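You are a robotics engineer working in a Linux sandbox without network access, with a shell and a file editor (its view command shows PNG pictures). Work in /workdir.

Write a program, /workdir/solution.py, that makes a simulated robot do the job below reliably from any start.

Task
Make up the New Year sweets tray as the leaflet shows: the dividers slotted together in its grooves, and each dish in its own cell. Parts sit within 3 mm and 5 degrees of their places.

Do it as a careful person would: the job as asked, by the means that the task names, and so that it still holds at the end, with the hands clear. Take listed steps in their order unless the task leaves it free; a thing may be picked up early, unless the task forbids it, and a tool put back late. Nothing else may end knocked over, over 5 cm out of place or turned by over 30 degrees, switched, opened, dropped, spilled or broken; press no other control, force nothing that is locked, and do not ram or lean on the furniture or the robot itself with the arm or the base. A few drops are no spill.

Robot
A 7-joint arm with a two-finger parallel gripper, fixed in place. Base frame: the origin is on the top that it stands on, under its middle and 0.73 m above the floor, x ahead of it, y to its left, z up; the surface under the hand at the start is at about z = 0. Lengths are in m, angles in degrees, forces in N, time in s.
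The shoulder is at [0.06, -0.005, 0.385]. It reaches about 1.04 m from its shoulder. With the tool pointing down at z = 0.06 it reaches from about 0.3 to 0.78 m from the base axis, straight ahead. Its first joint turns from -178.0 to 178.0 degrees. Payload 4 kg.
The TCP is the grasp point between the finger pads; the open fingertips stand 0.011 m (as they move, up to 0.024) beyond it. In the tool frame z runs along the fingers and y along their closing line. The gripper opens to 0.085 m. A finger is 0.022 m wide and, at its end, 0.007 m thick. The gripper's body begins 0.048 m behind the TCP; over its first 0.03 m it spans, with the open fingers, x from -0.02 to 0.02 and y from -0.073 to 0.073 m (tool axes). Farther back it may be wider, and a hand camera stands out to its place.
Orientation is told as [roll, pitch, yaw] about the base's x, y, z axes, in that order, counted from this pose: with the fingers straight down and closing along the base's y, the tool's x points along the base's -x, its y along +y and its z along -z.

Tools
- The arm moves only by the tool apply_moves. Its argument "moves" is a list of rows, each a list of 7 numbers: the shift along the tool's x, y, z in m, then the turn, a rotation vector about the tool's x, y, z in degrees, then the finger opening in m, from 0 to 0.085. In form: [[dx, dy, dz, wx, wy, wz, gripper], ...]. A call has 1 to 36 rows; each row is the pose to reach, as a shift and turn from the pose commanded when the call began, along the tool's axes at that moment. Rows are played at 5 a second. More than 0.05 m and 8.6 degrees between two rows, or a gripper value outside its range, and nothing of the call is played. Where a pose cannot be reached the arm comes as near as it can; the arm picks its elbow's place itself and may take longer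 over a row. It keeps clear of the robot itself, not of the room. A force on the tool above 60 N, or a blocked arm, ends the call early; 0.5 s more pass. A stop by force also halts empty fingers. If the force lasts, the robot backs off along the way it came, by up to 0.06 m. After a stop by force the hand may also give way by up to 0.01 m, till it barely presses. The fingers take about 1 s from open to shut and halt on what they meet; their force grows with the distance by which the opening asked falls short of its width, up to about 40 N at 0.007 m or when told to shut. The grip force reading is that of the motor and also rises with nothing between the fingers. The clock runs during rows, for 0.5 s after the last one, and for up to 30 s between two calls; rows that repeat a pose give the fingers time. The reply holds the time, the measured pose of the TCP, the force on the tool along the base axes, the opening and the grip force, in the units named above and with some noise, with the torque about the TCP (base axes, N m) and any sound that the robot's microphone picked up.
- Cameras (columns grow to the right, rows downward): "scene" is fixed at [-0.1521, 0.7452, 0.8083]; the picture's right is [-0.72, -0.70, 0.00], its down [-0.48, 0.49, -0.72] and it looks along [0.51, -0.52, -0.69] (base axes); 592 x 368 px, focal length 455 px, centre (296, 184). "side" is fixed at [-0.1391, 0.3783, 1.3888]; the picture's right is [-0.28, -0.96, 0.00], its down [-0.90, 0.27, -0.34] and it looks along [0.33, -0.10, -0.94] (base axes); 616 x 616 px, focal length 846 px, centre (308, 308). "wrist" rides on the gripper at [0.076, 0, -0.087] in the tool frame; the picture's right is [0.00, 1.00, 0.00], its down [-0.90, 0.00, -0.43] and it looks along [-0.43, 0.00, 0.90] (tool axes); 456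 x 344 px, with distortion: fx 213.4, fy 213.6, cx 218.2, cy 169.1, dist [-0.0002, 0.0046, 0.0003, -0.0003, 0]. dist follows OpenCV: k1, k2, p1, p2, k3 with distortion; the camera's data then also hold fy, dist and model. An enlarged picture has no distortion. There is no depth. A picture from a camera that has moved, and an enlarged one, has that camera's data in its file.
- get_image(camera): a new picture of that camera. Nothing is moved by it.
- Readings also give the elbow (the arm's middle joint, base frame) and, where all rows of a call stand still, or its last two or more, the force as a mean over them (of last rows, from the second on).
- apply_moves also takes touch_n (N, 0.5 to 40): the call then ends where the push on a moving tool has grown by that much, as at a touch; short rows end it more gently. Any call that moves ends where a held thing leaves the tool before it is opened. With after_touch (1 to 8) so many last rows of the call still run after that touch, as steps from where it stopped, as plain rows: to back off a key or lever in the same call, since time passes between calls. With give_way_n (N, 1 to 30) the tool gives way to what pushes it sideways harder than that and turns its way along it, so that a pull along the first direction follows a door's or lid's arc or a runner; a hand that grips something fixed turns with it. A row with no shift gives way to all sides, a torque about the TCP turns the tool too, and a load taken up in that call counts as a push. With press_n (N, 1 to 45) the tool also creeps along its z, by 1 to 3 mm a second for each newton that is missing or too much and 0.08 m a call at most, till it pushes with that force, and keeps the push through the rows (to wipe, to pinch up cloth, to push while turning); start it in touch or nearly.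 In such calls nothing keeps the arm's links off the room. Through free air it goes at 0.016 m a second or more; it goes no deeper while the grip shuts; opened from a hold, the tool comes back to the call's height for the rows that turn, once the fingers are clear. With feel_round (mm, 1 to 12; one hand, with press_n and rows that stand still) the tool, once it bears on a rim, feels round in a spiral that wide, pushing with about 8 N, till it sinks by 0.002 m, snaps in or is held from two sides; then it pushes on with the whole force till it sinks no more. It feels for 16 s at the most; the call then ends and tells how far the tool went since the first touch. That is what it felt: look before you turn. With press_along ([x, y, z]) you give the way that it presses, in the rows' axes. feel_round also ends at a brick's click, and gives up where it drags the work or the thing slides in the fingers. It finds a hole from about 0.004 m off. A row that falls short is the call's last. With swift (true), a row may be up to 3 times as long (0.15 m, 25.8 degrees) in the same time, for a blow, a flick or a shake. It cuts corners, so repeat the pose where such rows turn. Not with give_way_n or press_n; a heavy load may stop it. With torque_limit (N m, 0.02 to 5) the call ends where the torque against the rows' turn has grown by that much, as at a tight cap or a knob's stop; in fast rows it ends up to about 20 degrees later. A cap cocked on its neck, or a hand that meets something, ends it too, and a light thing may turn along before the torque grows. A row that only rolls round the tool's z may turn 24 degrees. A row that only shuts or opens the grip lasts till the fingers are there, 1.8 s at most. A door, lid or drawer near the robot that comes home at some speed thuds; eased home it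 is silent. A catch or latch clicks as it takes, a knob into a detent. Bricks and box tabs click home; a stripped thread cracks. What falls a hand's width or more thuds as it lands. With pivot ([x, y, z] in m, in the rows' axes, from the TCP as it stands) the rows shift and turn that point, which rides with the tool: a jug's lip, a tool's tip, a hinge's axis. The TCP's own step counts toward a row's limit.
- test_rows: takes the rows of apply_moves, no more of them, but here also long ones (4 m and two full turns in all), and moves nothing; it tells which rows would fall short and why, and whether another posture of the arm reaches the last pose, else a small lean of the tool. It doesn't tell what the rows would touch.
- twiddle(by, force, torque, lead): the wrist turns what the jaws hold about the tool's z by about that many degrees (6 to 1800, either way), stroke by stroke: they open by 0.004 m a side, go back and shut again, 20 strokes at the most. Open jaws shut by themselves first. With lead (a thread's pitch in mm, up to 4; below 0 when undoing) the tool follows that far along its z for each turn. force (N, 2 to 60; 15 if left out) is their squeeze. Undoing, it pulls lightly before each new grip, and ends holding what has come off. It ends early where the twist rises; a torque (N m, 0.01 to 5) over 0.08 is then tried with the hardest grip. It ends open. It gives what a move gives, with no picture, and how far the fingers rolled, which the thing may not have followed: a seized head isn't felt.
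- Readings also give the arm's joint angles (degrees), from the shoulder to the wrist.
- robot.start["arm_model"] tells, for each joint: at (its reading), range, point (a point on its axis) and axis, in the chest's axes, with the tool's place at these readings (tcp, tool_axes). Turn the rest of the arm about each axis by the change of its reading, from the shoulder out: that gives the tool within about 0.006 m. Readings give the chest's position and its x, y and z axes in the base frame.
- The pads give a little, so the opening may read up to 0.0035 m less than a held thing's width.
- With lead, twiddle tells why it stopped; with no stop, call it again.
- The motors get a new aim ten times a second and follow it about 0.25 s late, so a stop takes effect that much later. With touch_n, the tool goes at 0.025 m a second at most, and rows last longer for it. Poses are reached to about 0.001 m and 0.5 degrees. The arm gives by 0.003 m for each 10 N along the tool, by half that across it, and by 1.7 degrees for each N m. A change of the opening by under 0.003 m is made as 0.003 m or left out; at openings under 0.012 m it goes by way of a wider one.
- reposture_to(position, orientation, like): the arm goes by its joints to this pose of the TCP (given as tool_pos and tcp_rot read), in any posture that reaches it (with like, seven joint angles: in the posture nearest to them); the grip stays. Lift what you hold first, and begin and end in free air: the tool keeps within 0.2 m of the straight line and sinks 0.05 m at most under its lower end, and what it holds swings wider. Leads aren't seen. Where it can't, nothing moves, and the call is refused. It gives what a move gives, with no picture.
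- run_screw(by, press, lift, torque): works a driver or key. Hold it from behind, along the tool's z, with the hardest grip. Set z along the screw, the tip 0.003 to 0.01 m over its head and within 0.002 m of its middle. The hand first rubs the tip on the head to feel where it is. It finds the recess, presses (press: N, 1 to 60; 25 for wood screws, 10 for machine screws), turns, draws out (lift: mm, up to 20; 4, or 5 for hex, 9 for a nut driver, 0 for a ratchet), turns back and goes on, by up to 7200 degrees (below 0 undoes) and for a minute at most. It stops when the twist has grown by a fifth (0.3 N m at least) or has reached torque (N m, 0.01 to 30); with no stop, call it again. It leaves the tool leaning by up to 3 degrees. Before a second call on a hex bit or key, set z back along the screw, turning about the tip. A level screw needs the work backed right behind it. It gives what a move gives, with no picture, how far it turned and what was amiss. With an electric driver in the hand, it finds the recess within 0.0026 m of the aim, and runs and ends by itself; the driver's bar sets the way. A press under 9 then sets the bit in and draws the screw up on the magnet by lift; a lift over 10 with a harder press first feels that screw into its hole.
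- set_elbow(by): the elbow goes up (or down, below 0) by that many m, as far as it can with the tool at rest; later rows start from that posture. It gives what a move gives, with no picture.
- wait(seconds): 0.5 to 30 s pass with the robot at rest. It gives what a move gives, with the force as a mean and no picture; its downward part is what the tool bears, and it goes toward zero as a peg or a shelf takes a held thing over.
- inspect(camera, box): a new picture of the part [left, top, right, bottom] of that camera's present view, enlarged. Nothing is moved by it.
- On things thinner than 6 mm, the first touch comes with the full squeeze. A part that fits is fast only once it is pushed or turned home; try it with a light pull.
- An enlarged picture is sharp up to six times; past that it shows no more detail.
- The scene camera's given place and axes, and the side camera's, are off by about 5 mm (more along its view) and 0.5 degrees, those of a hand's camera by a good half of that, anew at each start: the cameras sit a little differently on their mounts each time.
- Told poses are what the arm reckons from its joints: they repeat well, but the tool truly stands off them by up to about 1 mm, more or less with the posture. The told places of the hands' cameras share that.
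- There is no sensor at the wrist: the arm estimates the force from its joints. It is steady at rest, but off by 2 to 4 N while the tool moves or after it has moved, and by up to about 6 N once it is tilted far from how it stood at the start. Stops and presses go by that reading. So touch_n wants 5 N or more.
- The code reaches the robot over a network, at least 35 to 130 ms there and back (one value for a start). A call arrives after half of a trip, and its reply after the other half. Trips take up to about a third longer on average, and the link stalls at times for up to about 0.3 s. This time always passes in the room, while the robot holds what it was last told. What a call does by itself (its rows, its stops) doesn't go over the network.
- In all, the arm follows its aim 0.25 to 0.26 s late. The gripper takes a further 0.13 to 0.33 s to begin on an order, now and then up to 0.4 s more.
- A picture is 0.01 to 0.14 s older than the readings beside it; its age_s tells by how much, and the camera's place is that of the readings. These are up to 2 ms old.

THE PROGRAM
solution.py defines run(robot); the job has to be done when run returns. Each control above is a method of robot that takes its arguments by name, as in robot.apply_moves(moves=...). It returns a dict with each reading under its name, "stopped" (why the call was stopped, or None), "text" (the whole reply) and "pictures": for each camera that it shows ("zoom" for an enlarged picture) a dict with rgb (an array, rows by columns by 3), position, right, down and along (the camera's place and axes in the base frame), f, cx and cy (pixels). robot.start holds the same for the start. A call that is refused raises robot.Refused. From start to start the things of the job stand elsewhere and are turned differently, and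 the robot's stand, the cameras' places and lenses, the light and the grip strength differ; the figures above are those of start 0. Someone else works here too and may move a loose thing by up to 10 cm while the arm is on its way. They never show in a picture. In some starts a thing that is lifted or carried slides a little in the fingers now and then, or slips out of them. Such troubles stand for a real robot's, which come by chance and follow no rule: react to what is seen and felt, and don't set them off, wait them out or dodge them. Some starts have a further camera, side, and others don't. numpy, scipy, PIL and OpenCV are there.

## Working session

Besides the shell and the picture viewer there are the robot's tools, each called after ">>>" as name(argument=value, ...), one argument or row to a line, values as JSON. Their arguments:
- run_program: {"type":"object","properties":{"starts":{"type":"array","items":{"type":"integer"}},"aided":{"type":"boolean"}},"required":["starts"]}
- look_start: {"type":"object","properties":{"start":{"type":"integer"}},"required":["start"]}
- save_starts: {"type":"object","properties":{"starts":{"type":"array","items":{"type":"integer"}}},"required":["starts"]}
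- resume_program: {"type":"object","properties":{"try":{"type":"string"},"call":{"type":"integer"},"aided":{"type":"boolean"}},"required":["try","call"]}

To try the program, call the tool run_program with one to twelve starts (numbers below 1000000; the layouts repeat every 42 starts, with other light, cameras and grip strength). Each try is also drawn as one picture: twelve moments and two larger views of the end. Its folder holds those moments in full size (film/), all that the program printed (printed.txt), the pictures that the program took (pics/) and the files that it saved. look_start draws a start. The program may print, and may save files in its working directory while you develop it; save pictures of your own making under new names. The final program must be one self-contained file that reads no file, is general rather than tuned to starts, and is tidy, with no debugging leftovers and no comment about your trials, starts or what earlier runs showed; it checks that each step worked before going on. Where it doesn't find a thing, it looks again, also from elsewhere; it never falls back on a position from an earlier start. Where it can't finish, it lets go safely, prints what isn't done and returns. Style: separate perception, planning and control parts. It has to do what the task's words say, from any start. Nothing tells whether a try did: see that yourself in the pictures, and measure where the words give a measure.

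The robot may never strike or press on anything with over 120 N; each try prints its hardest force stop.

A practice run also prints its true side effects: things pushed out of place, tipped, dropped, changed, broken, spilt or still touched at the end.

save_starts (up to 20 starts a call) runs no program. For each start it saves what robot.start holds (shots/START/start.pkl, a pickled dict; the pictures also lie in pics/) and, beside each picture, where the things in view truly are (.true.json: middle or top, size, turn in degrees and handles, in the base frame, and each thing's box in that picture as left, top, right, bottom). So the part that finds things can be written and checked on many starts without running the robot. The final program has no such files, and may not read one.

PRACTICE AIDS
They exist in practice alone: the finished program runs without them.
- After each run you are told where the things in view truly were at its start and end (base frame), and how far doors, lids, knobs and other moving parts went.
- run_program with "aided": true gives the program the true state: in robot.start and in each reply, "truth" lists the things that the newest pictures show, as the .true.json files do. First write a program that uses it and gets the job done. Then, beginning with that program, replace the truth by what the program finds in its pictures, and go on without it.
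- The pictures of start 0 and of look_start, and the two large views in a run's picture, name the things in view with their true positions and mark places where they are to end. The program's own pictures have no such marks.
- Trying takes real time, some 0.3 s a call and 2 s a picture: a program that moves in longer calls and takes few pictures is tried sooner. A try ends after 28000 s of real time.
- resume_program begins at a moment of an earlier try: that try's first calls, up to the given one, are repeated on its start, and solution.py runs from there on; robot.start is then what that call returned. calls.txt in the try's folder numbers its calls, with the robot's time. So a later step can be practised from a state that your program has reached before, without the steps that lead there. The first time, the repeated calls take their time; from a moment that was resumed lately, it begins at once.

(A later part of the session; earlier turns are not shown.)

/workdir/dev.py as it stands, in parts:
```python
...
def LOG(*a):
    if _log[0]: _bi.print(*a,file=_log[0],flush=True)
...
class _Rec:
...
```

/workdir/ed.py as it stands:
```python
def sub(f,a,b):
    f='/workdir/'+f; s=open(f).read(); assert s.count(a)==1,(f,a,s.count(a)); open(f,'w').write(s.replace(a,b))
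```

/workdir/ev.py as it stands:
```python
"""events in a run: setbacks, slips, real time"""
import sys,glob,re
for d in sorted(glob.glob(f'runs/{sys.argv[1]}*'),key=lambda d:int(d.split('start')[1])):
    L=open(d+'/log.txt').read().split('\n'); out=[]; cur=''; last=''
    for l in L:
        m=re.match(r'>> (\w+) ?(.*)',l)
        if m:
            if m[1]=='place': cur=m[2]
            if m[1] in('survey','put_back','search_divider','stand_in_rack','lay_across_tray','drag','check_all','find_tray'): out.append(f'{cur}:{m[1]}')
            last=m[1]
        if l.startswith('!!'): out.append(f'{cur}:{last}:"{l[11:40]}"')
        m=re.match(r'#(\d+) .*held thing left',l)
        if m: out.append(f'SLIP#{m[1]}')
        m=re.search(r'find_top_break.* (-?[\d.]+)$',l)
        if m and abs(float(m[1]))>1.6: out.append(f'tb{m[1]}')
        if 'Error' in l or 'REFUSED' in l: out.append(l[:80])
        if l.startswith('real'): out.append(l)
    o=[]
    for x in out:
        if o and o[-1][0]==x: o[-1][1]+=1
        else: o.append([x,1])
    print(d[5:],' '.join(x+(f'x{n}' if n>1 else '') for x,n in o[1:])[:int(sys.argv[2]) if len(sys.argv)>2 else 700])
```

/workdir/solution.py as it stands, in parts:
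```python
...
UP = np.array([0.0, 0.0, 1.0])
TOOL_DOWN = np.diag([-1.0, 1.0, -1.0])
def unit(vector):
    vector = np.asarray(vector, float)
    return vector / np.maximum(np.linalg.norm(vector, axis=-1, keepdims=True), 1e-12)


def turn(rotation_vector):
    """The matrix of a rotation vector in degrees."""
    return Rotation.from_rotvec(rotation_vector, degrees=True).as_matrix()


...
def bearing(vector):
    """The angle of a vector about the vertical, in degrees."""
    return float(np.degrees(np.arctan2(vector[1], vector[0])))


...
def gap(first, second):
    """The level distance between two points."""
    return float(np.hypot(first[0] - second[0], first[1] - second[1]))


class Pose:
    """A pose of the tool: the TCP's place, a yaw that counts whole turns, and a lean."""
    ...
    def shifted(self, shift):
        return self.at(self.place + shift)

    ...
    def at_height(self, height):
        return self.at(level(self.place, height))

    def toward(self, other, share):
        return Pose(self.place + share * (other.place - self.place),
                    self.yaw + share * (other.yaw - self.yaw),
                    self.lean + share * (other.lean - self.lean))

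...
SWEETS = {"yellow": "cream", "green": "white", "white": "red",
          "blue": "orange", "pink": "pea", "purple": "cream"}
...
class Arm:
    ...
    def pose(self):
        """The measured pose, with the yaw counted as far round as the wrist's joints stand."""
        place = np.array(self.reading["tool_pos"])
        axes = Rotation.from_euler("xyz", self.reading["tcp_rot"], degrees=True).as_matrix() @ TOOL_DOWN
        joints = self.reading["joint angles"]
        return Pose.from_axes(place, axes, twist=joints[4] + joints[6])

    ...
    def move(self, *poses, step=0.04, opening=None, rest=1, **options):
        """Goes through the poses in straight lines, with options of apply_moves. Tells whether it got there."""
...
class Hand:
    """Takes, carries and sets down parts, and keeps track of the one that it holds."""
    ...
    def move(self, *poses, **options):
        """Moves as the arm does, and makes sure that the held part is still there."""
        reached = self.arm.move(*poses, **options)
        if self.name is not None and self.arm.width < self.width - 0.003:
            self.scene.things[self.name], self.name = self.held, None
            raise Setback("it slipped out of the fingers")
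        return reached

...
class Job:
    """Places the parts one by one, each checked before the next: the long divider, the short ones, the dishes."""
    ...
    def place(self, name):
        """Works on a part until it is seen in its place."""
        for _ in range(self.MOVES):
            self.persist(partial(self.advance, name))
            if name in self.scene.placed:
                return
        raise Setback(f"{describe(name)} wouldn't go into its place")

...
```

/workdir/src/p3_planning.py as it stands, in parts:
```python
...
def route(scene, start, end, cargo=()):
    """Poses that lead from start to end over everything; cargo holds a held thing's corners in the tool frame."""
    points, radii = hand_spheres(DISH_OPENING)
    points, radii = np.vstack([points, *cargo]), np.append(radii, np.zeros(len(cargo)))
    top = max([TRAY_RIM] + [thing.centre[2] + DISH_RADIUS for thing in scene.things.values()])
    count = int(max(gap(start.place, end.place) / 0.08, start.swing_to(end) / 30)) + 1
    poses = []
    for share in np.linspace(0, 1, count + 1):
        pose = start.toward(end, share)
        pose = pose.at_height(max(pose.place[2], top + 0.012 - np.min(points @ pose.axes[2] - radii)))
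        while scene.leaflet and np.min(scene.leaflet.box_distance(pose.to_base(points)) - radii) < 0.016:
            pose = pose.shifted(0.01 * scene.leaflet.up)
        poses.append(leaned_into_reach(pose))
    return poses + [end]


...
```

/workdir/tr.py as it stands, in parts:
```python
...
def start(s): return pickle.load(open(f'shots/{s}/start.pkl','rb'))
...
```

```bash
cd /workdir && python3 - <<'EOF'
from ed import sub
P='src/p3_planning.py'
sub(P,'''    poses = []
    for roll in range(0, 360, 15):
        axes = turn(dish.up * roll) @ dish.axes @ turn((0, slant, 0)) @ TOOL_DOWN
''','''    frame = turn(UP * bearing(dish.up)) @ turn((0, dish.tilt, 0)) if dish.tilt > 1 else dish.axes
    poses = []
    for roll in range(0, 360, 15):
        axes = turn(dish.up * roll) @ frame @ turn((0, slant, 0)) @ TOOL_DOWN
''')
EOF
python3 t37.py 0 lying tilt flipb;python3 t37.py 1 lying tilt
cat > x_slip.py <<'EOF'


# ---- experiment: let each part go once, somewhere on its way ----
_am=_Rec.__getattr__
_job=[None]; _done=set(); _rng=[None]
_ji=Job.__init__
def _ji2(self,robot):
    _ji(self,robot); _job[0]=self; _done.clear()
    _rng[0]=np.random.default_rng(int(abs(robot.start['pictures']['scene']['position'][0])*1e6)+SEED)
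Job.__init__=_ji2
_travel=Hand.travel
def _travel2(self,pose,opening=None):
    rng=_rng[0]; who=_sys._getframe(1).f_code.co_name
    if self.name is not None and self.name not in _done and who in('sight_slot','move') and (self.name in SWEETS)in KINDS:
        _done.add(self.name); arm=self.arm; start=arm.aim; dish=self.name in SWEETS
        goal=pose.at_height(max(pose.place[2],.125)); start=start.at_height(.125)
        if dish: s=np.clip(1-rng.uniform(.01,.2)/max(gap(start.place,goal.place),.05),0,1)
        else: s=rng.uniform(0,1)**1.5
        p=start.toward(goal,s).shifted(np.append(rng.normal(0,.006,2),0)); p=Pose(p.place,p.yaw,p.lean+np.append(rng.normal(0,6 if dish else 5,2),0))
        self.move(start,p); keep=arm.opening
        way=unit(goal.place-start.place)*rng.uniform(0,.04)
        arm.move(p.shifted(way),opening=self.width+.012,step=.012,rest=2)
        LOG('DROP',self.name)
        self.move(arm.aim.shifted(UP*.03)); self.move(arm.aim,opening=keep,rest=4)
    return _travel(self,pose,opening)
Hand.travel=_travel2
SEED=0; KINDS=(False,True)
EOF
cat src/p*.py dev.py x_slip.py > solution.py; python3 -m py_compile solution.py
```

```text
lying L(t0/0) L(t0/0) L(t0/0) L(t0/0) L(t0/0) L(t0/0) L(t0/0) L(t0/0) L(t0/0) L(t0/0) L(t0/0) L(t0/0) 0.3s
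tilt C(t37/10) C(t21/10) C(t20/10) C(t20/10) C(t37/10) C(t29/10) C(t35/10) C(t17/10) C(t12/10) C(t15/10) C(t44/0) C(t12/10) 0.7s
flipb L(t45/45) L(t45/45) L(t45/45) L(t45/45) L(t45/45) L(t45/45) L(t45/45) L(t45/45) L(t45/45) L(t45/45) L(t45/45) L(t45/45) 0.5s
lying L(t0/0) L(t0/0) L(t0/0) L(t0/0) L(t0/0) - L(t0/0) L(t0/0) L(t0/0) L(t0/0) L(t0/0) L(t0/0) 0.3s
tilt C(t26/10) C(t12/10) B(t11/35) C(t20/10) B(t10/25) C(t48/5) C(t35/10) B(t9/35) C(t34/10) C(t12/10) C(t51/5) B(t9/25) 0.8s
```

>>> run_program(
  starts=[43,45,48,54,57,65],
  aided=true,
)

```text
start 43: the program ran to its end; ended at 415 s after 214 calls; force stops 0; side effects: none; picture: runs/022_start43/film.png
truly, at the start (base frame, m): long divider middle [0.44, 0.245, 0.031], turned -90.0 degrees; short divider middle [0.37, 0.025, 0.031], turned 0.0 degrees; short divider middle [0.37, -0.035, 0.031], turned 0.0 degrees; yellow sweets dish middle [0.314, 0.658, 0.034], turned 40.0 degrees; green sweets dish middle [0.346, -0.093, 0.034], turned -95.0 degrees; white sweets dish middle [0.34, 0.44, 0.034], turned -90.0 degrees; blue sweets dish middle [0.429, 0.65, 0.034], turned -167.0 degrees; pink sweets dish middle [0.43, 0.44, 0.034], turned -90.0 degrees; purple sweets dish middle [0.34, 0.53, 0.034], turned -90.0 degrees; sweets tray leaflet middle [0.591, 0.254, 0.133], turned -90.0 degrees; lacquer sweets tray middle [0.313, 0.245, 0.033], turned -90.0 degrees; sweets board middle [0.325, 0.245, 0.013], turned -90.0 degrees
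truly, at the end (base frame, m): long divider middle [0.404, 0.25, 0.027], turned -90.0 degrees; short divider middle [0.37, 0.025, 0.031], turned 0.0 degrees; short divider middle [0.37, -0.035, 0.031], turned 0.0 degrees; yellow sweets dish middle [0.314, 0.658, 0.034], turned 40.0 degrees; green sweets dish middle [0.346, -0.093, 0.034], turned -95.0 degrees; white sweets dish middle [0.34, 0.44, 0.034], turned -90.0 degrees; blue sweets dish middle [0.429, 0.65, 0.034], turned -167.0 degrees; pink sweets dish middle [0.43, 0.44, 0.034], turned -90.0 degrees; purple sweets dish middle [0.34, 0.53, 0.034], turned -90.0 degrees; lacquer sweets tray middle [0.313, 0.245, 0.033], turned -90.0 degrees; sweets tray leaflet middle [0.591, 0.254, 0.133], turned -90.0 degrees; sweets board middle [0.325, 0.245, 0.013], turned -90.0 degrees
Stopped: there is no room to take it. Not done: the long divider, the left short divider, the right short divider, the yellow dish, the green dish, the white dish, the blue dish, the pink dish, the purple dish.

start 45: the program ran to its end; ended at 434 s after 220 calls; force stops 0; side effects: none; picture: runs/022_start45/film.png
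truly, at the start (base frame, m): long divider middle [0.44, 0.245, 0.031], turned -90.0 degrees; short divider middle [0.37, 0.025, 0.031], turned 0.0 degrees; short divider middle [0.37, -0.035, 0.031], turned 0.0 degrees; yellow sweets dish middle [0.43, 0.53, 0.034], turned -90.0 degrees; green sweets dish middle [0.357, -0.095, 0.034], turned -54.0 degrees; white sweets dish middle [0.34, 0.44, 0.034], turned -90.0 degrees; blue sweets dish middle [0.347, 0.65, 0.034], turned 80.0 degrees; pink sweets dish middle [0.416, 0.442, 0.034], turned 93.0 degrees; purple sweets dish middle [0.324, 0.547, 0.034], turned 6.0 degrees; sweets tray leaflet middle [0.593, 0.228, 0.133], turned -90.0 degrees; lacquer sweets tray middle [0.313, 0.245, 0.033], turned -90.0 degrees; sweets board middle [0.325, 0.245, 0.013], turned -90.0 degrees
truly, at the end (base frame, m): long divider middle [0.313, 0.236, 0.039], turned 91.0 degrees; short divider middle [0.351, 0.086, 0.015], turned 2.0 degrees; short divider middle [0.37, -0.035, 0.031], turned 0.0 degrees; yellow sweets dish middle [0.43, 0.53, 0.034], turned -90.0 degrees; green sweets dish middle [0.357, -0.095, 0.034], turned -54.0 degrees; white sweets dish middle [0.34, 0.44, 0.034], turned -90.0 degrees; blue sweets dish middle [0.347, 0.65, 0.034], turned 80.0 degrees; pink sweets dish middle [0.416, 0.442, 0.034], turned 93.0 degrees; purple sweets dish middle [0.324, 0.547, 0.034], turned 6.0 degrees; lacquer sweets tray middle [0.314, 0.236, 0.033], turned -89.0 degrees; sweets board middle [0.325, 0.245, 0.013], turned -90.0 degrees; sweets tray leaflet middle [0.593, 0.228, 0.133], turned -90.0 degrees
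Stopped: the fingers didn't get hold of it. Not done: the left short divider, the right short divider, the yellow dish, the green dish, the white dish, the blue dish, the pink dish, the purple dish.

start 48: the program ran to its end; ended at 265 s after 112 calls; force stops 0; side effects: none; picture: runs/022_start48/film.png
truly, at the start (base frame, m): long divider middle [0.44, 0.345, 0.031], turned -90.0 degrees; short divider middle [0.37, 0.125, 0.031], turned 0.0 degrees; short divider middle [0.37, 0.065, 0.031], turned 0.0 degrees; yellow sweets dish middle [0.309, 0.76, 0.034], turned -29.0 degrees; green sweets dish middle [0.45, -0.021, 0.034], turned -69.0 degrees; white sweets dish middle [0.355, 0.517, 0.034], turned 85.0 degrees; blue sweets dish middle [0.448, 0.771, 0.034], turned 51.0 degrees; pink sweets dish middle [0.43, 0.54, 0.034], turned -90.0 degrees; purple sweets dish middle [0.411, 0.626, 0.034], turned -121.0 degrees; sweets tray leaflet middle [0.59, 0.345, 0.133], turned -90.0 degrees; lacquer sweets tray middle [0.313, 0.345, 0.033], turned -90.0 degrees; sweets board middle [0.325, 0.345, 0.013], turned -90.0 degrees
truly, at the end (base frame, m): long divider middle [0.333, 0.334, 0.043], turned -88.0 degrees; short divider middle [0.37, 0.125, 0.031], turned 0.0 degrees; short divider middle [0.37, 0.065, 0.031], turned 0.0 degrees; yellow sweets dish middle [0.309, 0.76, 0.034], turned -29.0 degrees; green sweets dish middle [0.45, -0.021, 0.034], turned -69.0 degrees; white sweets dish middle [0.355, 0.517, 0.034], turned 85.0 degrees; blue sweets dish middle [0.448, 0.771, 0.034], turned 51.0 degrees; pink sweets dish middle [0.43, 0.54, 0.034], turned -90.0 degrees; purple sweets dish middle [0.411, 0.626,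 0.034], turned -121.0 degrees; lacquer sweets tray middle [0.313, 0.345, 0.033], turned -90.0 degrees; sweets board middle [0.325, 0.345, 0.013], turned -90.0 degrees; sweets tray leaflet middle [0.59, 0.345, 0.133], turned -90.0 degrees
truly, parts that move: herb spinner crank turns from 0 (shut) to 360 (open) degrees: -0 at the start, -0 to -0 on the way, -0 at the end
Stopped: the fingers met something on their way to it. Not done: the long divider, the left short divider, the right short divider, the yellow dish, the green dish, the white dish, the blue dish, the pink dish, the purple dish.

start 54: the program ran to its end; ended at 281 s after 106 calls; force stops 0; side effects: none; picture: runs/022_start54/film.png
truly, at the start (base frame, m): long divider middle [0.44, 0.295, 0.031], turned -90.0 degrees; short divider middle [0.37, 0.075, 0.031], turned 0.0 degrees; short divider middle [0.37, 0.015, 0.031], turned 0.0 degrees; yellow sweets dish middle [0.322, 0.672, 0.034], turned -112.0 degrees; green sweets dish middle [0.43, -0.06, 0.034], turned -76.0 degrees; white sweets dish middle [0.304, 0.477, 0.034], turned -167.0 degrees; blue sweets dish middle [0.431, 0.586, 0.034], turned -80.0 degrees; pink sweets dish middle [0.39, 0.489, 0.034], turned 156.0 degrees; purple sweets dish middle [0.441, 0.661, 0.034], turned -180.0 degrees; lacquer sweets tray middle [0.313, 0.295, 0.033], turned -90.0 degrees; sweets board middle [0.325, 0.295, 0.013], turned -90.0 degrees
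truly, at the end (base frame, m): long divider middle [0.41, 0.314, 0.021], turned -90.0 degrees; short divider middle [0.37, 0.075, 0.031], turned 0.0 degrees; short divider middle [0.37, 0.015, 0.031], turned 0.0 degrees; yellow sweets dish middle [0.322, 0.672, 0.034], turned -112.0 degrees; green sweets dish middle [0.43, -0.06, 0.034], turned -76.0 degrees; white sweets dish middle [0.304, 0.477, 0.034], turned -167.0 degrees; blue sweets dish middle [0.431, 0.586, 0.034], turned -80.0 degrees; pink sweets dish middle [0.39, 0.489, 0.034], turned 156.0 degrees; purple sweets dish middle [0.441, 0.661, 0.034], turned -180.0 degrees; lacquer sweets tray middle [0.313, 0.295, 0.033], turned -90.0 degrees; sweets tray leaflet middle [0.59, 0.295, 0.133], turned -90.0 degrees; sweets board middle [0.325, 0.295, 0.013], turned -90.0 degrees
truly, parts that move: herb spinner crank turns from 0 (shut) to 360 (open) degrees: -0 at the start, -0 to -0 on the way, -0 at the end
Stopped: there is no room to take it. Not done: the long divider, the left short divider, the right short divider, the yellow dish, the green dish, the white dish, the blue dish, the pink dish, the purple dish.

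start 57: the program ran to its end; ended at 709 s after 367 calls; force stops 0; side effects: none; picture: runs/022_start57/film.png
truly, at the start (base frame, m): long divider middle [0.44, 0.295, 0.031], turned -90.0 degrees; short divider middle [0.37, 0.075, 0.031], turned 0.0 degrees; short divider middle [0.37, 0.015, 0.031], turned 0.0 degrees; yellow sweets dish middle [0.43, 0.58, 0.034], turned -90.0 degrees; green sweets dish middle [0.415, -0.132, 0.034], turned -34.0 degrees; white sweets dish middle [0.34, 0.49, 0.034], turned -90.0 degrees; blue sweets dish middle [0.441, 0.664, 0.034], turned 28.0 degrees; pink sweets dish middle [0.43, 0.49, 0.034], turned -90.0 degrees; purple sweets dish middle [0.321, 0.582, 0.034], turned 44.0 degrees; sweets tray leaflet middle [0.591, 0.364, 0.133], turned -90.0 degrees; lacquer sweets tray middle [0.313, 0.295, 0.033], turned -90.0 degrees; sweets board middle [0.325, 0.295, 0.013], turned -90.0 degrees
truly, at the end (base frame, m): long divider middle [0.314, 0.284, 0.039], turned 88.0 degrees; short divider middle [0.315, 0.321, 0.039], turned 178.0 degrees; short divider middle [0.313, 0.246, 0.039], turned 178.0 degrees; yellow sweets dish middle [0.426, 0.61, 0.039], turned 57.0 degrees; green sweets dish middle [0.415, -0.132, 0.034], turned -34.0 degrees; white sweets dish middle [0.34, 0.49, 0.034], turned -90.0 degrees; blue sweets dish middle [0.441, 0.665, 0.034], turned 25.0 degrees; pink sweets dish middle [0.431, 0.49, 0.034], turned -90.0 degrees; purple sweets dish middle [0.321, 0.582, 0.034], turned 44.0 degrees; sweets tray leaflet middle [0.591, 0.364, 0.133], turned -90.0 degrees; sweets board middle [0.325, 0.295, 0.013], turned -90.0 degrees; lacquer sweets tray middle [0.313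, 0.284, 0.033], turned -92.0 degrees
Stopped: there is no way to take it. Not done: the yellow dish, the green dish, the white dish, the blue dish, the pink dish, the purple dish.

start 65: the program ran to its end; ended at 706 s after 304 calls; force stops 0; side effects: none; picture: runs/022_start65/film.png
truly, at the start (base frame, m): long divider middle [0.44, 0.145, 0.031], turned -90.0 degrees; short divider middle [0.37, -0.075, 0.031], turned 0.0 degrees; short divider middle [0.37, -0.135, 0.031], turned 0.0 degrees; yellow sweets dish middle [0.327, 0.529, 0.034], turned -65.0 degrees; green sweets dish middle [0.449, -0.267, 0.034], turned 87.0 degrees; white sweets dish middle [0.34, 0.34, 0.034], turned -90.0 degrees; blue sweets dish middle [0.447, 0.505, 0.034], turned 50.0 degrees; pink sweets dish middle [0.43, 0.34, 0.034], turned -90.0 degrees; purple sweets dish middle [0.34, 0.43, 0.034], turned -90.0 degrees; lacquer sweets tray middle [0.313, 0.145, 0.033], turned -90.0 degrees; sweets board middle [0.325, 0.145, 0.013], turned -90.0 degrees
truly, at the end (base frame, m): long divider middle [0.313, 0.145, 0.039], turned -90.0 degrees; short divider middle [0.342, -0.007, 0.015], turned -2.0 degrees; short divider middle [0.37, -0.135, 0.031], turned 0.0 degrees; yellow sweets dish middle [0.327, 0.529, 0.034], turned -65.0 degrees; green sweets dish middle [0.449, -0.267, 0.034], turned 87.0 degrees; white sweets dish middle [0.34, 0.34, 0.034], turned -90.0 degrees; blue sweets dish middle [0.447, 0.505, 0.034], turned 50.0 degrees; pink sweets dish middle [0.43, 0.34, 0.034], turned -90.0 degrees; purple sweets dish middle [0.34, 0.43, 0.034], turned -90.0 degrees; lacquer sweets tray middle [0.313, 0.145, 0.033], turned -90.0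 degrees; sweets board middle [0.325, 0.145, 0.013], turned -90.0 degrees; sweets tray leaflet middle [0.591, 0.145, 0.133], turned -90.0 degrees
truly, parts that move: herb spinner crank turns from 0 (shut) to 360 (open) degrees: -0 at the start, -0 to -0 on the way, -0 at the end
Stopped: the left short divider wouldn't go into its place. Not done: the left short divider, the right short divider, the yellow dish, the green dish, the white dish, the blue dish, the pink dish, the purple dish.
```

```bash
cd /workdir && python3 ev.py 022 900; cat > lf.sh <<'EOF'
#!/bin/sh
# lf.sh RUN PATTERN N : condensed log
grep -v -E '^#[0-9]+ insp $|^>> (advance|move|locate|take|recover|follow_tray|choose_move)|w8[45]\.[0-9]/0 *$|fit_tray|^   misfit|test every' runs/$1/log.txt | grep -m1 -A$3 -E "$2" | sed -e 's/divider_contours/div/; s/tray_contours/tray/; s/stopped in row/row/; s/the commanded pose is now the measured one//' | cut -c1-${4:-175}
EOF
chmod +x lf.sh; ./lf.sh 022_start43 DROP 62
```

```text
022_start43 :survey 0:sight_slot:"it slipped out of the fingers" 0:search_divider 0:drag 0:drag:"there is no room to take it" 0:search_divider 0:drag 0:drag:"there is no room to take it" 0:search_divider 0:drag 0:drag:"there is no room to take it" 0:search_divider 0:drag 0:drag:"there is no room to take it" 0:search_divider 0:drag 0:drag:"there is no room to take it" real 447 cpu 58
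022_start45 :survey 0:sight_slot:"it slipped out of the fingers" 0:search_divider 0:stand_in_rack 1:sight_slot:"it slipped out of the fingers" 1:search_divider 1:take:"the fingers didn't get hold o" 1:search_divider 1:lay_across_tray 1:lay_across_tray:"the fingers didn't get hold o" 1:search_divider 1:lay_across_tray 1:lay_across_tray:"the fingers didn't get hold o" 1:search_divider 1:lay_across_tray 1:lay_across_tray:"the fingers didn't get hold o" 1:search_divider 1:lay_across_tray 1:lay_across_tray:"the fingers didn't get hold o" real 480 cpu 32
022_start48 :survey 0:sight_slot:"it slipped out of the fingers" 0:search_divider 0:stand_in_rack 0:take:"the fingers met something on " 0:search_divider 0:stand_in_rack 0:take:"the fingers met something on " 0:search_divider 0:stand_in_rack 0:take:"the fingers met something on " 0:search_divider 0:stand_in_rack 0:take:"the fingers met something on " 0:search_divider 0:stand_in_rack 0:take:"the fingers met something on " real 266 cpu 29
022_start54 :survey 0:sight_slot:"it slipped out of the fingers" 0:pick:"it isn't where it was"x2 0:search_divider 0:drag 0:drag:"there is no room to take it" 0:search_divider 0:drag 0:drag:"there is no room to take it" 0:search_divider 0:drag 0:drag:"there is no room to take it" real 358 cpu 99
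022_start57 :survey 0:sight_slot:"it slipped out of the fingers" 0:search_divider 0:lay_across_tray 0:search_divider 0:stand_in_rack 1:sight_slot:"it slipped out of the fingers" 1:search_divider 1:stand_in_rack 2:sight_slot:"it slipped out of the fingers" 2:search_divider 2:stand_in_rack 2:take:"it didn't come up" 2:put_back 2:search_divider 2:stand_in_rack 2:put_back 2:follow_tray:"the tray isn't where it was" yellow:take:"it slipped out of the fingers" yellow:survey yellow:choose_move:"there is no way to take it"x5 real 776 cpu 47
022_start65 :survey 0:sight_slot:"it slipped out of the fingers" 0:search_divider 0:lay_across_tray 0:lay_across_tray:"it didn't come up" 0:put_back 0:search_divider 0:lay_across_tray 0:search_divider 0:stand_in_rack SLIP#125 0:take:"it slipped out of the fingers" 0:search_divider 0:stand_in_rack 1:sight_slot:"it slipped out of the fingers" 1:search_divider 1:drag 1:search_divider 1:drag 1:search_divider 1:drag 1:search_divider 1:drag 1:search_divider 1:drag 1:search_divider 1:drag 1:search_divider 1:drag 1:search_divider 1:drag 1:drag:"the left short divider wouldn" real 755 cpu 60
DROP 0
#47 t102 n2 [390.5 247.5 169.9] [-4.3,2.1,-90.2] F[-1,-2,0] w16.7/0  
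#48 t104 n5 [390.5 247.6 170.0] [-4.3,2.2,-90.2] F[-1,-3,0] w0.0/20  
!! SETBACK it slipped out of the fingers
#49 t105 n5 [393.8 246.3 204.5] [-4.3,2.2,-90.2] F[-1,-1,0] w0.0/20  
#51 insp  
#52 insp  
#55 insp  
#56 insp  
   fit fit_divider div share 0.14 d[-3.2 -1.2 0.5] [387.6 251.7 150.0] y-88.81 t5.1@-35 err[-16.4 1.7 123.0] true y-90 t21
>> search_divider 0
#58 insp  
#60 insp  
#62 insp  
#64 insp  
   spot_fallen_divider s0.19 None
#67 insp  
#69 insp  
#71 insp  
#73 insp  
   spot_fallen_divider s0.22 [398.5 251.5 24.5] y89.63 t1.7@90 err[-5.5 1.5 -2.5] true y-90 t21 roll0
#76 insp  
#77 insp  
#80 insp  
#81 insp  
   fit fit_divider div share 0.45 d[-1.4 0.3 1.3] [398.2 250.2 25.9] y89.75 t0.7@90 err[-5.8 0.2 -1.1] true y-90 t21
   offset 0 88.23
>> drag 0
!! SETBACK there is no room to take it
#84 insp  
#85 insp  
#88 insp  
#89 insp  
   fit fit_divider div share 0.53 d[-2.9 -0.5 6.0] [399.0 248.8 30.6] y90.16 t2.3@90 err[-5.0 -1.2 3.6] true y-90 t21
>> search_divider 0
#91 insp  
#93 insp  
#95 insp  
#97 insp  
   spot_fallen_divider s0.19 None
#100 insp  
#102 insp  
#104 insp  
#106 insp  
   spot_fallen_divider s0.24 [398.7 253.6 24.8] y89.74 t0.5@90 err[-5.3 3.6 -2.2] true y-90 t21 roll-0
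#109 insp  
#110 insp  
#113 insp  
#114 insp  
   fit fit_divider div share 0.47 d[-4.3 0.2 2.6] [398.4 249.4 27.4] y89.94 t1.2@90 err[-5.6 -0.6 0.4] true y-90 t21
   offset 0 87.32
>> drag 0
!! SETBACK there is no room to take it
#117 insp  
#118 insp  
#121 insp  
#122 insp  
   fit fit_divider div share 0.50 d[-4.2 0.2 1.9] [398.5 249.4 26.7] y89.78 t0.7@90 err[-5.5 -0.6 -0.3] true y-90 t21
>> search_divider 0
#124 insp  
#126 insp  
#128 insp  
#130 insp  
```

```bash
cd /workdir && ls && wc -l src/*.py && cat build.sh && ls runs 2>/dev/null | tail -5
```

```text
__pycache__
base.py
build.sh
dev.py
dumptruth.py
e1.py
e2.py
e3.py
e4.py
e5.py
e6.py
ed.py
ev.py
lf.sh
lg.sh
lib.py
mont.py
pics
probe.py
runs
shots
sm.sh
solution.py
src
start0
t1.py
t10.py
t11.py
t12.py
t13.py
t14.py
t15.py
t16.py
t17.py
t18.py
t19.py
t2.py
t20.py
t21.py
t22.py
t23.py
t24.py
t25.py
t26.py
t27.py
t28.py
t29.py
t3.py
t30.py
t31.py
t32.py
t33.py
t34.py
t35.py
t36.py
t37.py
t4.py
t5.py
t6.py
t7.py
t8.py
t9.py
t9b.py
tr.py
v
x_drop.py
x_slip.py
   42 src/p0_header.py
  204 src/p1_geometry.py
  266 src/p2a_camera.py
  213 src/p2b_things.py
  111 src/p2c_dishes.py
  138 src/p2d_fallen.py
  351 src/p3_planning.py
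  196 src/p4_control.py
  415 src/p5_job.py
 1936 total
#!/bin/sh
cd /workdir
if [ "$1" = final ]; then cat src/p*.py > solution.py; else cat src/p*.py dev.py > solution.py; fi
python3 -m py_compile solution.py && wc -l solution.py
022_start45
022_start48
022_start54
022_start57
022_start65
```

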